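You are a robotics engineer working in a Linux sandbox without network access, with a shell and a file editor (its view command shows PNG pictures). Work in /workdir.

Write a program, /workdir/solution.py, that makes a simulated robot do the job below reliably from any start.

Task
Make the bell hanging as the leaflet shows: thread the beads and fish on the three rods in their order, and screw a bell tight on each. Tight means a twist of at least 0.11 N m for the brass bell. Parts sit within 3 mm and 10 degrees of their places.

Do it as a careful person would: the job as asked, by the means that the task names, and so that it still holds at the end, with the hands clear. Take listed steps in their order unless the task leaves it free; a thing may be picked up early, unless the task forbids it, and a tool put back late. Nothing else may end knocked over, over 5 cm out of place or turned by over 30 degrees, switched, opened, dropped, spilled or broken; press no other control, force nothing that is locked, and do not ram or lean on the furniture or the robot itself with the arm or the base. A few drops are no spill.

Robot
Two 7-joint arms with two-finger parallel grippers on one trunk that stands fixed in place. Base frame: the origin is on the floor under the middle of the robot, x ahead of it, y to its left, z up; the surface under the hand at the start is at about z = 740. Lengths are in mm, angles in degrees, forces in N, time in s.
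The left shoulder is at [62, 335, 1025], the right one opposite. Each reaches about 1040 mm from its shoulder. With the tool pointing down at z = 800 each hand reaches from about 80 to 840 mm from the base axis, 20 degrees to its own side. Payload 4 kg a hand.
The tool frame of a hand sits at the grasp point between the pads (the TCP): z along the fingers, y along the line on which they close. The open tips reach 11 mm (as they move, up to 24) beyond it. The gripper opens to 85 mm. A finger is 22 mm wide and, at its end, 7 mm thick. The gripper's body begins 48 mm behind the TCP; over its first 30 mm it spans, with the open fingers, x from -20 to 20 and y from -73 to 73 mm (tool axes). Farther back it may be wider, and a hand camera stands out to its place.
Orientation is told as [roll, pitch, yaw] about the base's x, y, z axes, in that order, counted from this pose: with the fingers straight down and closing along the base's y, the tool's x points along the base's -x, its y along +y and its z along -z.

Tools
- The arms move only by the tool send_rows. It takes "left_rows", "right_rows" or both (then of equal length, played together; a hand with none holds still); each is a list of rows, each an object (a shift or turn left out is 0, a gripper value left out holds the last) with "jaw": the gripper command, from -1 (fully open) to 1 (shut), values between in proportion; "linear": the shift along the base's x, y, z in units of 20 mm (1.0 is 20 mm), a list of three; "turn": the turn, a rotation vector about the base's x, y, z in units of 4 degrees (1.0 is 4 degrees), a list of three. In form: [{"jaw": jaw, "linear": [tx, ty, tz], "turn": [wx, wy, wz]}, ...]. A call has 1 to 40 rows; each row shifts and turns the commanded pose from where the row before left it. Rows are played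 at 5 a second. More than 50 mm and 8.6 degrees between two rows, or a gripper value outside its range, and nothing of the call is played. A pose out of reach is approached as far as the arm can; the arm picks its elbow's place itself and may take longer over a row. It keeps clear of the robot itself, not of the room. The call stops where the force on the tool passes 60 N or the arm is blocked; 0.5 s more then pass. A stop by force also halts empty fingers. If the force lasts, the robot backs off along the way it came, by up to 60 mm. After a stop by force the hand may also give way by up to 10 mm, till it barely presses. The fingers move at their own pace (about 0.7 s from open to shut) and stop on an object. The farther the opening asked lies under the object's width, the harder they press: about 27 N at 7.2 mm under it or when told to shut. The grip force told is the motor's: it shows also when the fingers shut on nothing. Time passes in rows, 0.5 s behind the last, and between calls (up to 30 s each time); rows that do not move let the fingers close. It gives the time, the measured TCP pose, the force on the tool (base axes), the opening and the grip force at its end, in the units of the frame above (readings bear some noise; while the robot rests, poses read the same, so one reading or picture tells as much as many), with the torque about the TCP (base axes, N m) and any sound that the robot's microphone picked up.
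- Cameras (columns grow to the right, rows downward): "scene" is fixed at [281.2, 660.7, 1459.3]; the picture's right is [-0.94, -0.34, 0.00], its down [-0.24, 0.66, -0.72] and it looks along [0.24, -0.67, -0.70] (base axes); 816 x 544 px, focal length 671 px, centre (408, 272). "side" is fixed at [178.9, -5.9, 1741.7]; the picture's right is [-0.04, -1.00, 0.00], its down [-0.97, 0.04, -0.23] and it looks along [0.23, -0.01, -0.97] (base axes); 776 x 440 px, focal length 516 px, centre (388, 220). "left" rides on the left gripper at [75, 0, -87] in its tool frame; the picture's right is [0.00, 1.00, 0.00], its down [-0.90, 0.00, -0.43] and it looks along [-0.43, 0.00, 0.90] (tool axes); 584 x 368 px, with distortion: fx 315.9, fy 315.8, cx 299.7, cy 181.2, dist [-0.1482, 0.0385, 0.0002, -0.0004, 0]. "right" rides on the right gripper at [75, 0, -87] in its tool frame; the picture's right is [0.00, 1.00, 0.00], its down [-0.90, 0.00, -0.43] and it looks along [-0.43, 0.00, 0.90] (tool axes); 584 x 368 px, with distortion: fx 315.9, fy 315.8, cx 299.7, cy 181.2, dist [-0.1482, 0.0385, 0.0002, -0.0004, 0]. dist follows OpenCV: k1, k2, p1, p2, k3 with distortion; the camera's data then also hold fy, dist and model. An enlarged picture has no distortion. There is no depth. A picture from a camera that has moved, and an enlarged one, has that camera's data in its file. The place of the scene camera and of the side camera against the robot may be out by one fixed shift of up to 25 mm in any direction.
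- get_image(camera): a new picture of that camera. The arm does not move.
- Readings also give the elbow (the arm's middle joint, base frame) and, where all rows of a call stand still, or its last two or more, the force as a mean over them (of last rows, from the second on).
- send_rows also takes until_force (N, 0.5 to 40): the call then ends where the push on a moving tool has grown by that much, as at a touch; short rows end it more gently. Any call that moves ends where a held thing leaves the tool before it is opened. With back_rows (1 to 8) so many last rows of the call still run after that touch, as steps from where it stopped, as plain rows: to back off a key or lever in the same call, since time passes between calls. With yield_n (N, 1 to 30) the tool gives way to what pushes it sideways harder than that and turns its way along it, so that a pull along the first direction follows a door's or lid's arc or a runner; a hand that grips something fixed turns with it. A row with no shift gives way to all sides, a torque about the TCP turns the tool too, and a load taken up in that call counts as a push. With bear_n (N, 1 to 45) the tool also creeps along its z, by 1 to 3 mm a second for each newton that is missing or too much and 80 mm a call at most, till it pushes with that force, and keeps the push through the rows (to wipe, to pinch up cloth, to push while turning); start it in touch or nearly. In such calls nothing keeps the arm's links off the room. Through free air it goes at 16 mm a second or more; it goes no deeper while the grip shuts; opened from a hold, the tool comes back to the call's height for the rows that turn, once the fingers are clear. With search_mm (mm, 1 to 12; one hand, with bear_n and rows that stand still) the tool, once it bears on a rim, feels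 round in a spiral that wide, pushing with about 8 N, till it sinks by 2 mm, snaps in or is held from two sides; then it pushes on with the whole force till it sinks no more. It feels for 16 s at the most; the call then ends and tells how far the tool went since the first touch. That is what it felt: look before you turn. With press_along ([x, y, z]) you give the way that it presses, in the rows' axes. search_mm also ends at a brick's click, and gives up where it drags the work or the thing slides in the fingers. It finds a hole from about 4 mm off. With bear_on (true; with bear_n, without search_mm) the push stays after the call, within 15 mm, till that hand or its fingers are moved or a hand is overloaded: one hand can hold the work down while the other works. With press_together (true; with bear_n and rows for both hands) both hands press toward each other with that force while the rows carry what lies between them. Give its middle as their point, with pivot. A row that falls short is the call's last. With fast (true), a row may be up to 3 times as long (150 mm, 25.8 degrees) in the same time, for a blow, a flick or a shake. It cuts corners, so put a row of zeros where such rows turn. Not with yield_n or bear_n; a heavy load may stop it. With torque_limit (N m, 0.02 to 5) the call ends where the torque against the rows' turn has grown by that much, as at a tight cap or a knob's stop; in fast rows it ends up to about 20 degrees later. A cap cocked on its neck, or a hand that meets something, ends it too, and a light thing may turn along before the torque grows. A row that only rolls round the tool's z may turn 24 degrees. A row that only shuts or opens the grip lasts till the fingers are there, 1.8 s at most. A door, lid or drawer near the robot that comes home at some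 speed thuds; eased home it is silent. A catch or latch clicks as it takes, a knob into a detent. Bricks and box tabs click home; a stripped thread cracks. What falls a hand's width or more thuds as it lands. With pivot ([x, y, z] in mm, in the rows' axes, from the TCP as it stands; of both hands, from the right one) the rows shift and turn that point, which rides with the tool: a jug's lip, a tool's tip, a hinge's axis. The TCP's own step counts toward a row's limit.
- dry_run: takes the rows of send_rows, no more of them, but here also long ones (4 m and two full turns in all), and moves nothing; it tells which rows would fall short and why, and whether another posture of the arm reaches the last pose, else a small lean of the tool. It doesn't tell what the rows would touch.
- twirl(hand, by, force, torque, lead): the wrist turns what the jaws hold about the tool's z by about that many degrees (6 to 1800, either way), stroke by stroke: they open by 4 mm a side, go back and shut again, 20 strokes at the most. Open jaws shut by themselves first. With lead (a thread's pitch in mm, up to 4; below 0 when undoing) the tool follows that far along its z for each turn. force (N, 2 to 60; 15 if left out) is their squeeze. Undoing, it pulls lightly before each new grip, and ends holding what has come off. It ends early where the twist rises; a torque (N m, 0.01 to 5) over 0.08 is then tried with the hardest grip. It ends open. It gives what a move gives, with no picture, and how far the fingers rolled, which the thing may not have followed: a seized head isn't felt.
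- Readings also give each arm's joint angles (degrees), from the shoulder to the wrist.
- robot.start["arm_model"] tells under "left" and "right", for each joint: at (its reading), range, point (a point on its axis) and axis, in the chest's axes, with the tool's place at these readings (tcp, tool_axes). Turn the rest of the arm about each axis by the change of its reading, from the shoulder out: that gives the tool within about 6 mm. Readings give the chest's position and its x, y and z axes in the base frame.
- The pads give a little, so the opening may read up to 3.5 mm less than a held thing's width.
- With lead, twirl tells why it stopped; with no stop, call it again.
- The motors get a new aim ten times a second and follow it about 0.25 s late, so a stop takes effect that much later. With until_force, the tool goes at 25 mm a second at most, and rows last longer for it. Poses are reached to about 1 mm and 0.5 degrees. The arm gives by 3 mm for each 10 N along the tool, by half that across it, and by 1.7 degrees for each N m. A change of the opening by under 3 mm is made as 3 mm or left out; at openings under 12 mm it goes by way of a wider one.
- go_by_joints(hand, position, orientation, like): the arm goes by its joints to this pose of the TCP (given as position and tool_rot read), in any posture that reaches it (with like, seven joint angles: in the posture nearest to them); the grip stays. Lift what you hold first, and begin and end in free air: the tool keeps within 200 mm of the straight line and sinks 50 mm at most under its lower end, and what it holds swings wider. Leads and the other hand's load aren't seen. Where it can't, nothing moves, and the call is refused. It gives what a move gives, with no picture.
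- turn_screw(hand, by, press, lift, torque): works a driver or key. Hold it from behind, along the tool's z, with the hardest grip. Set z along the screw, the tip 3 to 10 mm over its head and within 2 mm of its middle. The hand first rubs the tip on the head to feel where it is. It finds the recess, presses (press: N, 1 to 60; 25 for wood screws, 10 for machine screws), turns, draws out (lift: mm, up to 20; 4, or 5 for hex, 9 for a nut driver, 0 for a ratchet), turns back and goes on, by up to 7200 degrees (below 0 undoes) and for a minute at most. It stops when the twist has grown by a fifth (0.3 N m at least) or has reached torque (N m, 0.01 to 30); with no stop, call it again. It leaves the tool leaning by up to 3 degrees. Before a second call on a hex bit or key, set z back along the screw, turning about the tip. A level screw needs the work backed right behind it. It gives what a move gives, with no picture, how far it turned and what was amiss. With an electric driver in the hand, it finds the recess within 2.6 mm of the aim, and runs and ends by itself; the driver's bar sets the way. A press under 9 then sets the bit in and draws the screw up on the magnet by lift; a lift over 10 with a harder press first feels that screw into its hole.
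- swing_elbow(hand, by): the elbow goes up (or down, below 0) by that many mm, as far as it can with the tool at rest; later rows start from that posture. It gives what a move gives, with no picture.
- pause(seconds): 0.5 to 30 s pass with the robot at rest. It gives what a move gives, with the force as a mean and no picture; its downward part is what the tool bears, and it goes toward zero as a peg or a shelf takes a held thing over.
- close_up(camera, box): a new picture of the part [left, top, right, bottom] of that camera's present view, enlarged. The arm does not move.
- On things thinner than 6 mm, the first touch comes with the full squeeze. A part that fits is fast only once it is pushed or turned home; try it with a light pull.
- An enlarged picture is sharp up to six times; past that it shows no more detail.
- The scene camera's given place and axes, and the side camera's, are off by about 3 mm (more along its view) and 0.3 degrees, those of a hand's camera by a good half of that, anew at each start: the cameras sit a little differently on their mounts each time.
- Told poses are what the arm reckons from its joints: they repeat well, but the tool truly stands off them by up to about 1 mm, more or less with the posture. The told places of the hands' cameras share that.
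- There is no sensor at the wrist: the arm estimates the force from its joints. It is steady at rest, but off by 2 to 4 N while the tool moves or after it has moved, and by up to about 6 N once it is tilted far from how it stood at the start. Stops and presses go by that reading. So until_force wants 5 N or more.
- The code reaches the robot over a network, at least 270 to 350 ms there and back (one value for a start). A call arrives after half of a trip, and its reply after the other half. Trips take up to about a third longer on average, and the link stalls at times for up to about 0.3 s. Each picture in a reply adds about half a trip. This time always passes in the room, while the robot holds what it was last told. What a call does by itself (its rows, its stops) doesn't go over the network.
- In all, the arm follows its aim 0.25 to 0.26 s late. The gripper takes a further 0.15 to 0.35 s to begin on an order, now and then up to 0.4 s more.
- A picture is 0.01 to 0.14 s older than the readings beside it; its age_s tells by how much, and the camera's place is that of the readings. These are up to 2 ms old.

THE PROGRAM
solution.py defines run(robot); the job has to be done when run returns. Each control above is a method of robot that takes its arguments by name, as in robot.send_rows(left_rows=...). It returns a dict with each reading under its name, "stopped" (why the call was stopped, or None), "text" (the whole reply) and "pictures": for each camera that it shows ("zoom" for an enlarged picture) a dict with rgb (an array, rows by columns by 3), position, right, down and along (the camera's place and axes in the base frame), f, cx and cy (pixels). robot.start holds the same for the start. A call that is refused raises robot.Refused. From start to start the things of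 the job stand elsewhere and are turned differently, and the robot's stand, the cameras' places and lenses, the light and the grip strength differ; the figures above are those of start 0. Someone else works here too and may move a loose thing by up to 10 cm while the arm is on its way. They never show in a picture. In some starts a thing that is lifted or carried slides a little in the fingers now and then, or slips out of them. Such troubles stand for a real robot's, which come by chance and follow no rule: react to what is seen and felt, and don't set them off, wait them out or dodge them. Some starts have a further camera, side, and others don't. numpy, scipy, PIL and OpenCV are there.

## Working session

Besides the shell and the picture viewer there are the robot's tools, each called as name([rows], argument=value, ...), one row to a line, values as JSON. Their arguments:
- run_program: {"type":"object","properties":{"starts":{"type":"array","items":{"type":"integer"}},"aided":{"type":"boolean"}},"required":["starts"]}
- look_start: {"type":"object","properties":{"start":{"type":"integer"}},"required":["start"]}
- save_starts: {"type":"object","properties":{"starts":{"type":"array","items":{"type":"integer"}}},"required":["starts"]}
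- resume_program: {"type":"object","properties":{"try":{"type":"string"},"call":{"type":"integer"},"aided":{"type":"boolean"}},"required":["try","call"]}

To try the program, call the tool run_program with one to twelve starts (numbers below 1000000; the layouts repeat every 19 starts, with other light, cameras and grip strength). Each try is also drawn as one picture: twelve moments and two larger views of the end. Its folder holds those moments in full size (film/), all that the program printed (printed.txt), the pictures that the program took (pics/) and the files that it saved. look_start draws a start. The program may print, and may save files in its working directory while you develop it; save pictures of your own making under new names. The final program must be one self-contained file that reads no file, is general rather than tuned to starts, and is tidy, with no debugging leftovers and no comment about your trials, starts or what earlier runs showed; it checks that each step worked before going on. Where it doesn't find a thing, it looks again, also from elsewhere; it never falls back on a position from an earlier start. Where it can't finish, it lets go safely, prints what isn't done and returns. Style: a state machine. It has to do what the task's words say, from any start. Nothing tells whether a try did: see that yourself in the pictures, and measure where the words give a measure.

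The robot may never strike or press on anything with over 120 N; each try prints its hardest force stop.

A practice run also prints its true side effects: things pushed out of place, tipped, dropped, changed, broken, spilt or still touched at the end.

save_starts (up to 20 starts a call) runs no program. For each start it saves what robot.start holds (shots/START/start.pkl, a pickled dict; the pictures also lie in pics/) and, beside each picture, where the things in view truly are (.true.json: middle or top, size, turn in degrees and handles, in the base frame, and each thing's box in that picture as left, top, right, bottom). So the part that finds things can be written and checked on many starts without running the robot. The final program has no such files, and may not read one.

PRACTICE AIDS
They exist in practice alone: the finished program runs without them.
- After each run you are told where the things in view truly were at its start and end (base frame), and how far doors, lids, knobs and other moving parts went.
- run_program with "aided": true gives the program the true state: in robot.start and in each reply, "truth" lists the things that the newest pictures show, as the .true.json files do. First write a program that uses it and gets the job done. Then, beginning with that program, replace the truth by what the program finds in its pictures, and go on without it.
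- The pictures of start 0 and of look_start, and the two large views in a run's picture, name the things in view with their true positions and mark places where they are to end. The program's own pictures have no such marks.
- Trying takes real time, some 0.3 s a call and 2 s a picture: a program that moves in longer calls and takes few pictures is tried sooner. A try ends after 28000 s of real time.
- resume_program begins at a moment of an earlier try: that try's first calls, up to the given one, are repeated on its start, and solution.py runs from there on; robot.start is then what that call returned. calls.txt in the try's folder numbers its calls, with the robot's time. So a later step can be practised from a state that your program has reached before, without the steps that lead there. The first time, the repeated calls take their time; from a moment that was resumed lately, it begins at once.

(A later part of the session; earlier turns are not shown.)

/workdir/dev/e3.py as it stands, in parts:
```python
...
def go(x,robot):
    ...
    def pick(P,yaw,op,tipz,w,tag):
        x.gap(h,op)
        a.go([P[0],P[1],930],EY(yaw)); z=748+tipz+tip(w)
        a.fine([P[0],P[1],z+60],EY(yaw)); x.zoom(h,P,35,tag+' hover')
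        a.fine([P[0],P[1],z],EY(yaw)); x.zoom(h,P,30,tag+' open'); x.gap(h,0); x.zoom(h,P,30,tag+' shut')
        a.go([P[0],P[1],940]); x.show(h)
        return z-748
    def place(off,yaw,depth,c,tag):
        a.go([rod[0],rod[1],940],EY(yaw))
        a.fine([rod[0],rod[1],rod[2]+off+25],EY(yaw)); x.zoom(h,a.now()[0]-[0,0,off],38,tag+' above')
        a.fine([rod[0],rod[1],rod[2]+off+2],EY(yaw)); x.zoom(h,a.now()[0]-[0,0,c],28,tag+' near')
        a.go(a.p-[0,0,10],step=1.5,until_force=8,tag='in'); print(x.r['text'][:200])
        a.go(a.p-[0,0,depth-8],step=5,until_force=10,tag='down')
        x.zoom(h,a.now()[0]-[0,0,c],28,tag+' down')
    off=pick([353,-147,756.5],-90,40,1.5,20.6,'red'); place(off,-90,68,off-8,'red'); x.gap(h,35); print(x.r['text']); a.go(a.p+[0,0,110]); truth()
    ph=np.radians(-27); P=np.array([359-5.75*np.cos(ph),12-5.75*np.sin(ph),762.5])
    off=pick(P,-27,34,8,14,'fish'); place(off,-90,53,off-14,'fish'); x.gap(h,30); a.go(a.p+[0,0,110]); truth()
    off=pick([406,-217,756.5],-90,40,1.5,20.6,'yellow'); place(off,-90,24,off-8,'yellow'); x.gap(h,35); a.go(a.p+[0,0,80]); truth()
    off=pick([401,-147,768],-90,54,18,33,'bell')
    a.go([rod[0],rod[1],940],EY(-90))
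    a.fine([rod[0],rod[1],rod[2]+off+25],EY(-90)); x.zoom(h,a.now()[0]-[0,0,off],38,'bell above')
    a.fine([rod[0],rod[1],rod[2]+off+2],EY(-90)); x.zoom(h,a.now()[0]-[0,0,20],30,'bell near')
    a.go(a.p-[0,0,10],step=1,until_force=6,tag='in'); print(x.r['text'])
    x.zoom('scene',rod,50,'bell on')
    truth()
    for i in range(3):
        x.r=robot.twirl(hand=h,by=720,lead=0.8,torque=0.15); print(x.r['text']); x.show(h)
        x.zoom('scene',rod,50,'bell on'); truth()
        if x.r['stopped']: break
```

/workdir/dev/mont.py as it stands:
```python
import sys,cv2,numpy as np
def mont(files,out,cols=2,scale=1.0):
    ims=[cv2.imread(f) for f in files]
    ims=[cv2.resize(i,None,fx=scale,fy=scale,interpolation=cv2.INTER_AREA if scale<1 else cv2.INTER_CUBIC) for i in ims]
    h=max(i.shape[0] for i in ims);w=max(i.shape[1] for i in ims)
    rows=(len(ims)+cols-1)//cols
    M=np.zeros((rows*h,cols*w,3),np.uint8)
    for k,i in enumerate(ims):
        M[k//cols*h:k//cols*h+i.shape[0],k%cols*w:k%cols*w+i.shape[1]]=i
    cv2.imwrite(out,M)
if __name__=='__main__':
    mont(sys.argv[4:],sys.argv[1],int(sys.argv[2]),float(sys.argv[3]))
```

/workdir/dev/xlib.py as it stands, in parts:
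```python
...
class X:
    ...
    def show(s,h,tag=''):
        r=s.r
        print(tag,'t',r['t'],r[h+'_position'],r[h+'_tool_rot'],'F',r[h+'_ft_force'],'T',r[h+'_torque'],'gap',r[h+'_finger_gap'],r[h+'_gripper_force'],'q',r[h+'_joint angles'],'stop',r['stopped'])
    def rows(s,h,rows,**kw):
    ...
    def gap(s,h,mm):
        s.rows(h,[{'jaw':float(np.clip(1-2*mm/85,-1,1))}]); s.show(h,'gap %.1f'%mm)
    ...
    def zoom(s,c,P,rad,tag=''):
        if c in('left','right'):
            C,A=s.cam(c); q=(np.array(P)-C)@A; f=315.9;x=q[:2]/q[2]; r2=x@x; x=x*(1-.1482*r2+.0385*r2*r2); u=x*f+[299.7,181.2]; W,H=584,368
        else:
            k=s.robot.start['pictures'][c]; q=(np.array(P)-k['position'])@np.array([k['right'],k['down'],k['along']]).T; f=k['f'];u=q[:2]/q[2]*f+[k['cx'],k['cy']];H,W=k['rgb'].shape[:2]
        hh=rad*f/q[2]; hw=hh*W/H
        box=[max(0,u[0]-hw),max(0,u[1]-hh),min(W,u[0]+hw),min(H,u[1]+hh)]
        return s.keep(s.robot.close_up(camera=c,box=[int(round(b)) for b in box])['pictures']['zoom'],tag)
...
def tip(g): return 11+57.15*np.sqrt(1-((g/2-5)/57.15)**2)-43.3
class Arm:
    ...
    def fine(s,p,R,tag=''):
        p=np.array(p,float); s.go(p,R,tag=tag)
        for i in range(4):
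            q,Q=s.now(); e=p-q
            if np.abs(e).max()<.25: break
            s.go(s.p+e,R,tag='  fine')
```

View /workdir/view/a.png

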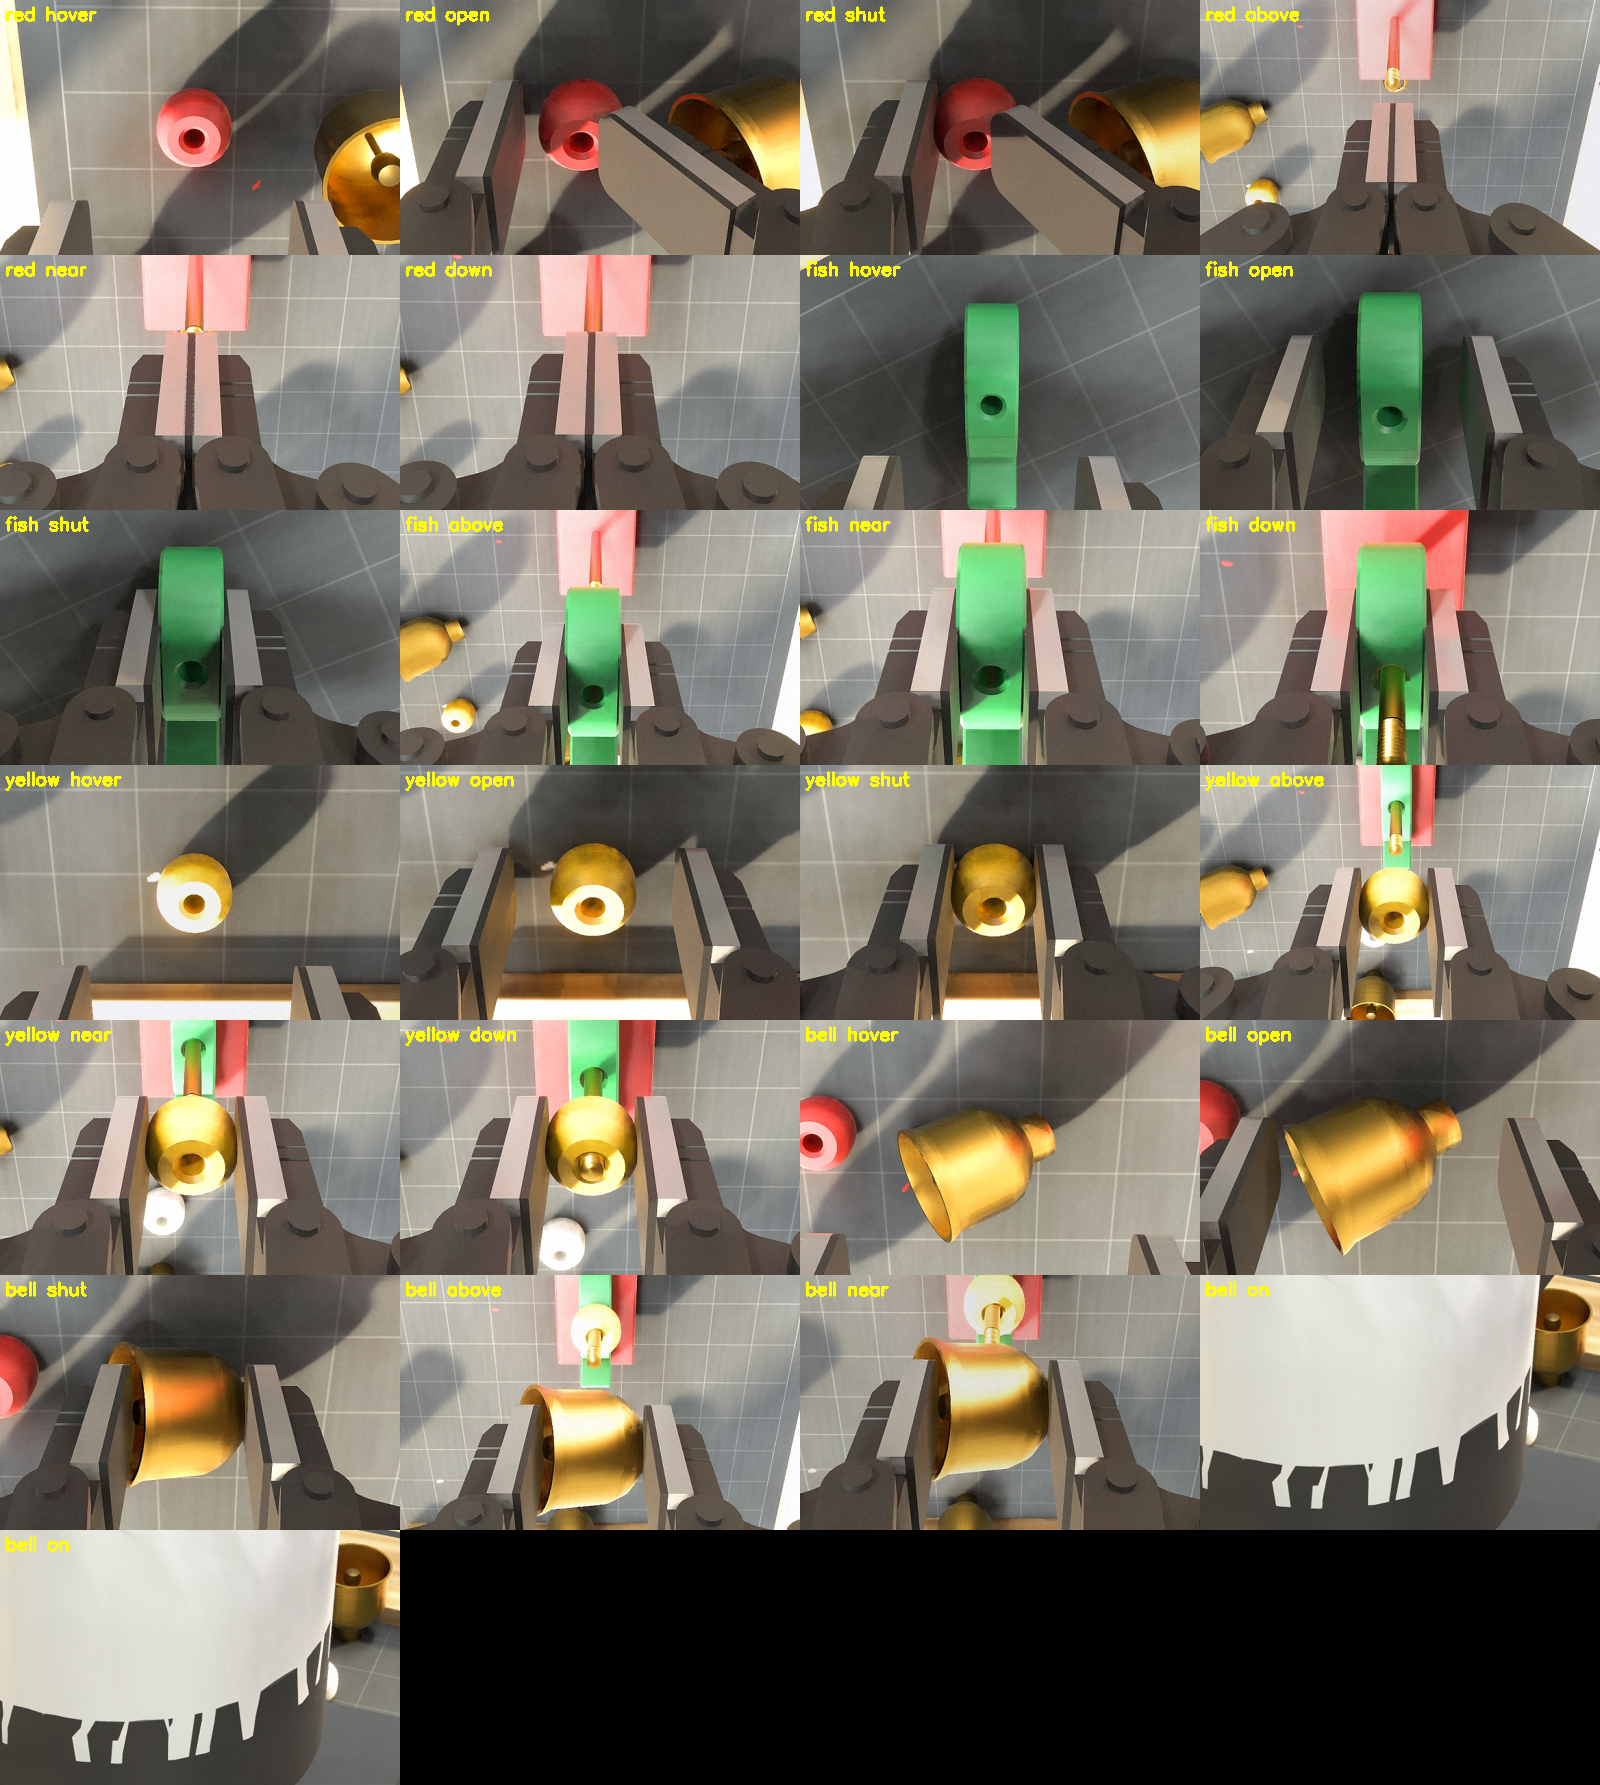

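```bash
cd /workdir
python3 - <<'E'
s=open('dev/e3.py').read()
s=s.replace("off=pick([353,-147,756.5],-90,40,1.5,20.6,'red'); place(off,-90,68,off-8,'red'); x.gap(h,35); print(x.r['text']);","off=pick([353,-147,756.5],-180,36,1.5,20.6,'red'); place(off,-180,68,off-8,'red'); x.gap(h,35); print([k for k in x.r if 'sound' in k or 'heard' in k],x.r['text'][-150:]);")
s=s.replace("off=pick([401,-147,768],-90,54,18,33,'bell')","off=pick([401,-147,768],-90,48,18,33,'bell')")
s=s.replace("x.zoom('scene',rod,50,'bell on')","x.zoom(h,rod+[0,0,15],35,'bell on')").replace("print(x.r['text'][:200])","")
s=s.replace("tag='in'); print(x.r['text'])","tag='in')").replace("print(x.r['text']); x.show(h)","print(x.r['text'][-220:]); x.show(h)")
open('dev/e3.py','w').write(s)
s=open('dev/xlib.py').read()
s=s.replace("for i in range(4):","for i in range(2):").replace("<.25: break","<.4: break").replace("s.p+e,R","s.p+.5*e,R").replace("'q',r[h+'_joint angles'],'stop',r['stopped']","'stop',(r['stopped'] or '')[:70]")
open('dev/xlib.py','w').write(s)
E
cat dev/xlib.py dev/e3.py > solution.py
```

```text
(no output)
```

run_program(starts=[0], aided=true)

```text
start 0: the program ran to its end; ended at 270 s after 109 calls; force stops 0; side effects: none; picture: runs/006_start0/film.png
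truly, at the start (base frame, mm): red barrel bead middle [353.0, -147.0, 756.0], turned -17.0 degrees; green fish middle [466.0, 285.0, 762.0], turned -152.0 degrees; yellow barrel bead middle [554.0, 112.0, 756.0], turned 0.0 degrees; yellow barrel bead middle [406.0, -217.0, 756.0], turned 138.0 degrees; orange fish middle [532.0, 342.0, 762.0], turned -52.0 degrees; white barrel bead middle [485.0, -190.0, 756.0], turned -90.0 degrees; blue fish middle [619.0, -42.0, 762.0], turned -36.0 degrees; red barrel bead middle [527.0, 272.0, 756.0], turned -75.0 degrees; red barrel bead middle [308.0, -305.0, 756.0], turned -56.0 degrees; green fish middle [359.0, 12.0, 762.0], turned -27.0 degrees; yellow barrel bead middle [616.0, 142.0, 756.0], turned 62.0 degrees; brass bell middle [401.0, -147.0, 768.0], turned 86.0 degrees; brass bell middle [483.0, -239.0, 768.0], turned 32.0 degrees; brass bell middle [330.0, -209.0, 768.0], turned 36.0 degrees; bell peg strip middle [465.0, -280.0, 757.0], turned -90.0 degrees; hanging bar middle [500.0, 10.0, 825.0], turned -90.0 degrees
truly, at the end (base frame, mm): red barrel bead middle [500.0, -80.0, 785.0], turned -22.0 degrees; green fish middle [466.0, 285.0, 762.0], turned -152.0 degrees; yellow barrel bead middle [554.0, 112.0, 756.0], turned 0.0 degrees; yellow barrel bead middle [499.0, -79.0, 831.0], turned 139.0 degrees; orange fish middle [532.0, 342.0, 762.0], turned -52.0 degrees; white barrel bead middle [485.0, -190.0, 756.0], turned -90.0 degrees; blue fish middle [619.0, -42.0, 762.0], turned -36.0 degrees; red barrel bead middle [527.0, 272.0, 756.0], turned -75.0 degrees; red barrel bead middle [308.0, -305.0, 756.0], turned -56.0 degrees; green fish middle [500.0, -86.0, 808.0], turned -90.0 degrees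; yellow barrel bead middle [616.0, 142.0, 756.0], turned 62.0 degrees; brass bell middle [500.0, -80.0, 860.0], turned 71.0 degrees; brass bell middle [483.0, -239.0, 768.0], turned 32.0 degrees; brass bell middle [330.0, -209.0, 768.0], turned 36.0 degrees; hanging bar middle [500.0, 10.0, 825.0], turned -90.0 degrees; bar holder middle [500.0, 10.0, 758.0], turned -90.0 degrees
 -79.6, 891.7] [-0.3, -0.1, -89.6] F [-1.4, -0.3, 0.1] T [0.0, -0.26, 0.1] gap 33.2 27.0 stop 
in ->[499.6 -79.8 881.6] t 140.7 [499.9, -79.7, 885.5] [-0.2, 0.0, -89.6] F [-1.0, -1.9, 4.8] T [-0.08, 0.13, 0.2] gap 33.2 26.9 stop 
[('red barrel bead', [500.0, -81.0, 785.0], -22.0, 0), ('yellow barrel bead', [500.0, -80.0, 831.0], 139.0, 0), ('green fish', [500.0, -86.0, 808.0], -90.0, 0), ('brass bell', [500.0, -80.0, 863.0], 86.0, 0), ('hanging bar', [500.0, 10.0, 825.0], -90.0, 0), ('bar holder', [500.0, 10.0, 758.0], -90.0, 0)]
gles: [41.9, 36.1, 20.5, 88.9, -14.8, 57.6, -106.6]
right_elbow: [250.1, -167.0, 1363.0]
chest position: [0.1, 0.1, 1024.8]
chest axes: [[1.0, 0.0, 0.0], [0.0, 1.0, 0.0], [0.0, 0.0, 1.0]]
fingers rolled: 720.0
strokes: 5
 t 192.1 [500.0, -79.8, 884.0] [0.1, -0.5, 90.4] F [1.7, 1.0, -0.4] T [-0.35, 0.22, 0.21] gap 48.8 0.1 stop 
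[('red barrel bead', [500.0, -81.0, 785.0], -22.0, 0), ('yellow barrel bead', [500.0, -80.0, 831.0], 139.0, 0), ('green fish', [500.0, -86.0, 808.0], -90.0, 0), ('brass bell', [500.0, -80.0, 861.0], 85.0, 0), ('hanging bar', [500.0, 10.0, 825.0], -90.0, 0), ('bar holder', [500.0, 10.0, 758.0], -90.0, 0)]
gles: [42.7, 36.2, 22.0, 89.6, -16.2, 56.9, -105.6]
right_elbow: [248.1, -164.1, 1362.9]
chest position: [0.1, 0.1, 1024.8]
chest axes: [[1.0, 0.0, 0.0], [0.0, 1.0, 0.0], [0.0, 0.0, 1.0]]
fingers rolled: 720.0
strokes: 5
 t 254.4 [499.8, -79.9, 882.0] [-0.2, -0.8, 90.2] F [-0.9, 1.0, -2.7] T [-0.39, -0.05, 0.05] gap 48.8 0.0 stop 
[('red barrel bead', [500.0, -80.0, 785.0], -23.0, 0), ('yellow barrel bead', [499.0, -80.0, 831.0], 139.0, 0), ('green fish', [499.0, -86.0, 808.0], -90.0, 0), ('brass bell', [500.0, -80.0, 860.0], 83.0, 0), ('hanging bar', [500.0, 10.0, 825.0], -90.0, 0), ('bar holder', [500.0, 10.0, 758.0], -90.0, 0)]
lbow: [246.0, -160.0, 1362.0]
chest position: [0.1, 0.1, 1024.8]
chest axes: [[1.0, 0.0, 0.0], [0.0, 1.0, 0.0], [0.0, 0.0, 1.0]]
fingers rolled: 2.0
strokes: 2
stopped: the twist at the wrist rose to the torque asked for
 t 268.1 [499.8, -80.1, 882.1] [-0.1, -0.7, 84.4] F [-0.4, 0.6, -3.1] T [-0.24, 0.01, 0.15] gap 49.3 0.0 stop the twist at the wrist rose to the torque asked for
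[('red barrel bead', [500.0, -80.0, 785.0], -22.0, 0), ('yellow barrel bead', [499.0, -79.0, 831.0], 139.0, 0), ('green fish', [500.0, -86.0, 808.0], -90.0, 0), ('brass bell', [500.0, -80.0, 860.0], 71.0, 0), ('hanging bar', [500.0, 10.0, 825.0], -90.0, 0), ('bar holder', [500.0, 10.0, 758.0], -90.0, 0)]
```

```bash
cd /workdir; grep -E "^(gap|in|down|\[)" runs/006_start0/printed.txt | cut -c1-170; tail -14 runs/006_start0/calls.txt; cat > dev/e4.py <<'E'
def run(robot):
    x=X(robot); h='right'
    def truth():
        r=robot.get_image(camera='side'); print([(t['name'][:8],t['centre'],t['yaw']) for t in r['truth'] if abs(t['centre'][0]-500)<30 and abs(t['centre'][1])<120])
    std=set(robot.pause(seconds=.5))
    for tq in (.15,.2,.25,.3,.4,.5,.6,.8,1.0):
        x.r=robot.twirl(hand=h,by=180,lead=0.8,torque=tq); print(tq,{k:v for k,v in x.r.items() if k not in std and k!='truth'},x.r['stopped']); truth()
E
cat dev/xlib.py dev/e4.py > solution.py
```

```text
gap 36.0 t 14.8 [400.1, -230.1, 999.7] [0.1, 0.0, -90.2] F [0.6, 0.8, -1.1] T [-0.27, 0.04, 0.06] gap 36.1 0.0 stop 
gap 0.0 t 23.7 [353.0, -147.0, 774.6] [-0.1, 0.1, -179.7] F [-0.5, 1.1, -2.2] T [-0.27, 0.03, -0.04] gap 20.5 26.6 stop 
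in ->[500.2 -80.  865.2] t 36.6 [500.3, -80.3, 865.7] [0.0, 0.1, -179.7] F [-0.3, 2.0, -1.1] T [-0.29, -0.12, 0.23] gap 20.5 26.5 stop 
down ->[500.2 -80.  805.2] t 40.0 [500.3, -80.2, 805.6] [0.0, 0.1, -179.7] F [-0.2, 1.5, -0.5] T [-0.33, -0.11, 0.04] gap 20.0 26.4 stop 
gap 35.0 t 42.3 [500.5, -80.2, 805.6] [-0.1, 0.1, -179.7] F [-0.4, 1.4, -0.4] T [-0.31, -0.14, 0.04] gap 35.2 0.0 stop 
[] allow a turn about the tool's z of: [190.0, -250.0]
[('red barrel bead', [501.0, -80.0, 785.0], -22.0, 0), ('hanging bar', [500.0, 10.0, 825.0], -90.0, 0), ('bar holder', [500.0, 10.0, 758.0], -90.0, 0)]
gap 34.0 t 45.8 [500.2, -80.4, 916.0] [-0.1, 0.1, -179.7] F [0.7, 1.0, -2.3] T [-0.34, 0.11, 0.04] gap 35.2 0.0 stop 
gap 0.0 t 60.9 [354.0, 14.8, 780.7] [0.0, -0.2, -27.0] F [-0.1, 0.5, -0.9] T [-0.15, -0.18, 0.08] gap 14.1 27.5 stop 
in ->[499.8 -79.8 872.8] t 75.1 [500.1, -80.3, 873.7] [-0.3, -0.1, -89.6] F [-1.3, -1.4, 1.0] T [0.12, -0.22, 0.07] gap 14.1 26.9 stop 
down ->[499.8 -79.8 827.8] t 77.8 [500.7, -79.9, 827.9] [-0.3, -0.1, -89.6] F [-1.2, 1.0, 0.6] T [-0.19, -0.19, 0.26] gap 14.1 26.5 stop 
gap 30.0 t 80.0 [500.7, -80.0, 828.3] [-0.3, -0.1, -89.6] F [-1.1, 0.8, 0.6] T [-0.18, -0.17, 0.26] gap 30.4 0.1 stop 
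[('red barrel bead', [500.0, -80.0, 785.0], -22.0, 0), ('green fish', [500.0, -86.0, 808.0], -90.0, 0), ('hanging bar', [500.0, 10.0, 825.0], -90.0, 0), ('bar holder', [5
gap 40.0 t 83.3 [500.5, -80.2, 938.5] [-0.3, -0.1, -89.6] F [-1.3, 0.8, -2.3] T [-0.18, -0.22, 0.07] gap 40.5 0.0 stop 
gap 0.0 t 94.4 [405.3, -216.9, 774.6] [-0.3, -0.1, -89.6] F [-0.2, -0.2, -1.6] T [-0.07, -0.03, 0.08] gap 21.1 27.3 stop 
in ->[499.4 -79.6 865.9] t 108.4 [499.9, -79.3, 866.6] [-0.3, -0.1, -89.6] F [-0.9, 1.3, -1.2] T [-0.34, -0.23, 0.23] gap 21.1 27.3 stop 
down ->[499.4 -79.6 849.9] t 110.1 [499.7, -79.4, 850.7] [-0.3, -0.1, -89.6] F [-3.5, 1.1, 0.0] T [-0.38, -0.51, 0.21] gap 21.1 26.4 stop 
gap 35.0 t 112.3 [499.7, -79.4, 850.7] [-0.3, -0.1, -89.6] F [-3.7, 1.3, 0.4] T [-0.41, -0.52, 0.2] gap 35.2 0.0 stop 
[('red barrel bead', [500.0, -80.0, 785.0], -22.0, 0), ('yellow barrel bead', [500.0, -79.0, 831.0], 139.0, 0), ('green fish', [500.0, -86.0, 808.0], -90.0, 0), ('hanging
gap 48.0 t 115.8 [499.5, -79.7, 930.2] [-0.3, -0.1, -89.6] F [0.1, 2.1, -1.1] T [-0.43, 0.11, 0.02] gap 48.0 0.1 stop 
gap 0.0 t 125.8 [401.1, -146.6, 790.4] [-0.3, -0.1, -89.6] F [-1.5, -0.6, -2.4] T [0.04, -0.3, 0.18] gap 33.2 26.8 stop 
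in ->[499.6 -79.8 881.6] t 140.7 [499.9, -79.7, 885.5] [-0.2, 0.0, -89.6] F [-1.0, -1.9, 4.8] T [-0.08, 0.13, 0.2] gap 33.2 26.9 stop 
[('red barrel bead', [500.0, -81.0, 785.0], -22.0, 0), ('yellow barrel bead', [500.0, -80.0, 831.0], 139.0, 0), ('green fish', [500.0, -86.0, 808.0], -90.0, 0), ('brass b
[('red barrel bead', [500.0, -81.0, 785.0], -22.0, 0), ('yellow barrel bead', [500.0, -80.0, 831.0], 139.0, 0), ('green fish', [500.0, -86.0, 808.0], -90.0, 0), ('brass b
[('red barrel bead', [500.0, -80.0, 785.0], -23.0, 0), ('yellow barrel bead', [499.0, -80.0, 831.0], 139.0, 0), ('green fish', [499.0, -86.0, 808.0], -90.0, 0), ('brass b
[('red barrel bead', [500.0, -80.0, 785.0], -22.0, 0), ('yellow barrel bead', [499.0, -79.0, 831.0], 139.0, 0), ('green fish', [500.0, -86.0, 808.0], -90.0, 0), ('brass b
96 137.1 s send_rows
97 137.5 s close_up
98 140.7 s send_rows
99 141.0 s close_up
100 141.6 s get_image
101 192.1 s twirl
102 192.5 s close_up
103 193.1 s get_image
104 254.4 s twirl
105 254.9 s close_up
106 255.4 s get_image
107 268.1 s twirl
108 268.6 s close_up
109 269.2 s get_image
```

resume_program(try="runs/006_start0", call=109, aided=true)

```text
start 0: the program ran to its end; ended at 434 s after 19 calls; force stops 0; side effects: none; picture: runs/007_start0/film.png
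truly, at the start (base frame, mm): red barrel bead middle [353.0, -147.0, 756.0], turned -17.0 degrees; green fish middle [466.0, 285.0, 762.0], turned -152.0 degrees; yellow barrel bead middle [554.0, 112.0, 756.0], turned 0.0 degrees; yellow barrel bead middle [406.0, -217.0, 756.0], turned 138.0 degrees; orange fish middle [532.0, 342.0, 762.0], turned -52.0 degrees; white barrel bead middle [485.0, -190.0, 756.0], turned -90.0 degrees; blue fish middle [619.0, -42.0, 762.0], turned -36.0 degrees; red barrel bead middle [527.0, 272.0, 756.0], turned -75.0 degrees; red barrel bead middle [308.0, -305.0, 756.0], turned -56.0 degrees; green fish middle [359.0, 12.0, 762.0], turned -27.0 degrees; yellow barrel bead middle [616.0, 142.0, 756.0], turned 62.0 degrees; brass bell middle [401.0, -147.0, 768.0], turned 86.0 degrees; brass bell middle [483.0, -239.0, 768.0], turned 32.0 degrees; brass bell middle [330.0, -209.0, 768.0], turned 36.0 degrees; bell peg strip middle [465.0, -280.0, 757.0], turned -90.0 degrees; hanging bar middle [500.0, 10.0, 825.0], turned -90.0 degrees
truly, at the end (base frame, mm): red barrel bead middle [500.0, -82.0, 785.0], turned -23.0 degrees; green fish middle [466.0, 285.0, 762.0], turned -152.0 degrees; yellow barrel bead middle [554.0, 112.0, 756.0], turned 0.0 degrees; yellow barrel bead middle [500.0, -82.0, 831.0], turned 138.0 degrees; orange fish middle [532.0, 342.0, 762.0], turned -52.0 degrees; white barrel bead middle [485.0, -190.0, 756.0], turned -90.0 degrees; blue fish middle [619.0, -42.0, 762.0], turned -36.0 degrees; red barrel bead middle [527.0, 272.0, 756.0], turned -75.0 degrees; red barrel bead middle [308.0, -305.0, 756.0], turned -56.0 degrees; green fish middle [500.0, -88.0, 808.0], turned -91.0 degrees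; yellow barrel bead middle [616.0, 142.0, 756.0], turned 62.0 degrees; brass bell middle [500.0, -82.0, 860.0], turned 24.0 degrees; brass bell middle [483.0, -239.0, 768.0], turned 32.0 degrees; brass bell middle [330.0, -209.0, 768.0], turned 36.0 degrees; hanging bar middle [500.0, 8.0, 825.0], turned -90.0 degrees; bar holder middle [500.0, 10.0, 758.0], turned -90.0 degrees
831.0], 139.0), ('green fi', [500.0, -85.0, 808.0], -90.0), ('brass be', [500.0, -79.0, 860.0], 58.0), ('hanging ', [500.0, 11.0, 825.0], -90.0), ('bar hold', [500.0, 10.0, 758.0], -90.0)]
0.25 {'fingers rolled': 2.0, 'strokes': 2} the twist at the wrist rose to the torque asked for
[('red barr', [501.0, -80.0, 785.0], -22.0), ('yellow b', [500.0, -79.0, 831.0], 139.0), ('green fi', [500.0, -85.0, 808.0], -90.0), ('brass be', [501.0, -79.0, 860.0], 52.0), ('hanging ', [500.0, 11.0, 825.0], -90.0), ('bar hold', [500.0, 10.0, 758.0], -90.0)]
0.3 {'fingers rolled': 2.0, 'strokes': 2} the twist at the wrist rose to the torque asked for
[('red barr', [501.0, -80.0, 785.0], -22.0), ('yellow b', [500.0, -79.0, 831.0], 139.0), ('green fi', [500.0, -85.0, 808.0], -90.0), ('brass be', [500.0, -79.0, 860.0], 46.0), ('hanging ', [500.0, 11.0, 825.0], -90.0), ('bar hold', [500.0, 10.0, 758.0], -90.0)]
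0.4 {'fingers rolled': 2.0, 'strokes': 2} the twist at the wrist rose to the torque asked for
[('red barr', [501.0, -79.0, 785.0], -22.0), ('yellow b', [500.0, -79.0, 831.0], 139.0), ('green fi', [500.0, -85.0, 808.0], -90.0), ('brass be', [500.0, -79.0, 860.0], 36.0), ('hanging ', [500.0, 11.0, 825.0], -90.0), ('bar hold', [500.0, 10.0, 758.0], -90.0)]
0.5 {'fingers rolled': 180.0, 'strokes': 3} None
[('red barr', [500.0, -79.0, 785.0], -23.0), ('yellow b', [500.0, -79.0, 831.0], 139.0), ('green fi', [500.0, -85.0, 808.0], -90.0), ('brass be', [500.0, -79.0, 860.0], 28.0), ('hanging ', [500.0, 11.0, 825.0], -90.0), ('bar hold', [500.0, 10.0, 758.0], -90.0)]
0.6 {'fingers rolled': 180.0, 'strokes': 2} None
[('red barr', [500.0, -80.0, 785.0], -23.0), ('yellow b', [499.0, -79.0, 831.0], 138.0), ('green fi', [499.0, -86.0, 808.0], -90.0), ('brass be', [500.0, -80.0, 860.0], 26.0), ('hanging ', [500.0, 10.0, 825.0], -90.0), ('bar hold', [500.0, 10.0, 758.0], -90.0)]
0.8 {'fingers rolled': 180.0, 'strokes': 2} None
[('red barr', [500.0, -81.0, 785.0], -23.0), ('yellow b', [500.0, -81.0, 831.0], 138.0), ('green fi', [500.0, -87.0, 808.0], -90.0), ('brass be', [500.0, -81.0, 860.0], 25.0), ('hanging ', [500.0, 9.0, 825.0], -90.0), ('bar hold', [500.0, 10.0, 758.0], -90.0)]
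1.0 {'fingers rolled': 180.0, 'strokes': 2} None
[('red barr', [500.0, -82.0, 785.0], -23.0), ('yellow b', [500.0, -82.0, 831.0], 138.0), ('green fi', [500.0, -88.0, 808.0], -91.0), ('brass be', [500.0, -82.0, 860.0], 24.0), ('hanging ', [500.0, 8.0, 825.0], -90.0), ('bar hold', [500.0, 10.0, 758.0], -90.0)]
```

```bash
cd /workdir; ls; ls dev runs view; cat dev/xlib.py
```

```text
dev
pics
runs
shots
solution.py
start0
view
dev:
e1.py
e2.py
e3.py
e4.py
mont.py
rect.py
xlib.py

runs:
002_start0
003_start0
004_start16
004_start3
005_start0
006_start0
007_start0

view:
a.png
b.png
r0.png
r1.png
r2.png
r3.png
r4.png
r5.png
import numpy as np, cv2, time, pickle, json
from scipy.spatial.transform import Rotation as Rot
np.set_printoptions(precision=2,suppress=True,linewidth=200)
R0=np.diag([-1.,1,-1])
def E(*a): return Rot.from_euler('xyz',a,degrees=True).as_matrix()@R0
def pose(r,h):
    return np.array(r[h+'_position']),E(*r[h+'_tool_rot'])
class X:
    def __init__(s,robot):
        s.robot=robot; s.r=robot.start; s.n=0; s.log=[]
    def show(s,h,tag=''):
        r=s.r
        print(tag,'t',r['t'],r[h+'_position'],r[h+'_tool_rot'],'F',r[h+'_ft_force'],'T',r[h+'_torque'],'gap',r[h+'_finger_gap'],r[h+'_gripper_force'],'stop',(r['stopped'] or '')[:70])
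    def rows(s,h,rows,**kw):
        s.r=s.robot.send_rows(**{h+'_rows':rows},**kw); return s.r
    def move(s,h,p,R=None,jaw=None,step=40,tag='',hold=0,**kw):
        p0,Rr=pose(s.r,h)
        if R is None: R=Rr
        d=np.array(p)-p0; w=Rot.from_matrix(R@Rr.T).as_rotvec(degrees=True)
        n=int(max(1,np.ceil(np.linalg.norm(d)/step),np.ceil(np.linalg.norm(w)/8)))
        row={'linear':list(d/n/20),'turn':list(w/n/4)}
        if jaw is not None: row['jaw']=jaw
        s.rows(h,[row]*n+[{'linear':[0,0,0]}]*hold,**kw)
        s.show(h,tag+' ->'+str(np.round(p,1)))
    def gap(s,h,mm):
        s.rows(h,[{'jaw':float(np.clip(1-2*mm/85,-1,1))}]); s.show(h,'gap %.1f'%mm)
    def keep(s,pic,tag):
        pic=dict(pic); pic['tag']=tag; pic['read']={k:v for k,v in s.r.items() if k not in('pictures','arm_model','text')}
        s.log.append(pic); return pic
    def pic(s,c,tag=''):
        return s.keep(s.robot.get_image(camera=c)['pictures'][c],tag)
    def cam(s,h):
        p,R=pose(s.r,h)
        return p+R@np.array([75,0,-87.5]),R@np.array([[0,1,0],[-.903,0,-.43],[-.43,0,.903]]).T
    def zoom(s,c,P,rad,tag=''):
        if c in('left','right'):
            C,A=s.cam(c); q=(np.array(P)-C)@A; f=315.9;x=q[:2]/q[2]; r2=x@x; x=x*(1-.1482*r2+.0385*r2*r2); u=x*f+[299.7,181.2]; W,H=584,368
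        else:
            k=s.robot.start['pictures'][c]; q=(np.array(P)-k['position'])@np.array([k['right'],k['down'],k['along']]).T; f=k['f'];u=q[:2]/q[2]*f+[k['cx'],k['cy']];H,W=k['rgb'].shape[:2]
        hh=rad*f/q[2]; hw=hh*W/H
        box=[max(0,u[0]-hw),max(0,u[1]-hh),min(W,u[0]+hw),min(H,u[1]+hh)]
        return s.keep(s.robot.close_up(camera=c,box=[int(round(b)) for b in box])['pictures']['zoom'],tag)
    def look(s,h,P,R,dist,rad,tag='',**kw):
        # camera axis through P
        a=R@np.array([-.43,0,.903]); C=np.array(P)-a*dist
        s.move(h,C-R@np.array([75,0,-87.5]),R,**kw); return s.zoom(h,P,rad,tag)
    def save(s): pickle.dump(s.log,open('log.pkl','wb'))
def EY(yaw,pitch=0): return Rot.from_euler('z',yaw,degrees=True).as_matrix()@E(0,pitch,0)
def home(x,h,p,yaw):
    s=1 if h=='left' else -1
    x.r=x.robot.go_by_joints(hand=h,position=list(p),orientation=[0,0,yaw],like=[0,20,-25,85,10,80,150-s*(yaw%360 if s>0 else yaw%360-360 if yaw%360 else 0)])
    x.show(h,'home')
def things(x):
    return x.robot.start['truth']
def tip(g): return 11+57.15*np.sqrt(1-((g/2-5)/57.15)**2)-43.3
class Arm:
    def __init__(s,x,h): s.x=x;s.h=h;s.sync()
    def sync(s): s.p,s.R=pose(s.x.r,s.h)
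    def now(s): return pose(s.x.r,s.h)
    def go(s,p,R=None,step=40,tag='',hold=0,quiet=False,**kw):
        R=s.R if R is None else R; p=np.array(p,float)
        d=p-s.p; w=Rot.from_matrix(R@s.R.T).as_rotvec(degrees=True)
        n=int(max(1,np.ceil(np.linalg.norm(d)/step),np.ceil(np.linalg.norm(w)/8)))
        s.x.rows(s.h,[{'linear':list(d/n/20),'turn':list(w/n/4)}]*n+[{'linear':[0,0,0]}]*hold,**kw)
        s.p,s.R=p,R
        if s.x.r['stopped'] or kw.get('bear_n'): s.sync()
        if not quiet: s.x.show(s.h,tag+' ->'+str(np.round(p,1)))
    def fine(s,p,R,tag=''):
        p=np.array(p,float); s.go(p,R,tag=tag)
        for i in range(2):
            q,Q=s.now(); e=p-q
            if np.abs(e).max()<.4: break
            s.go(s.p+.5*e,R,tag='  fine')
```

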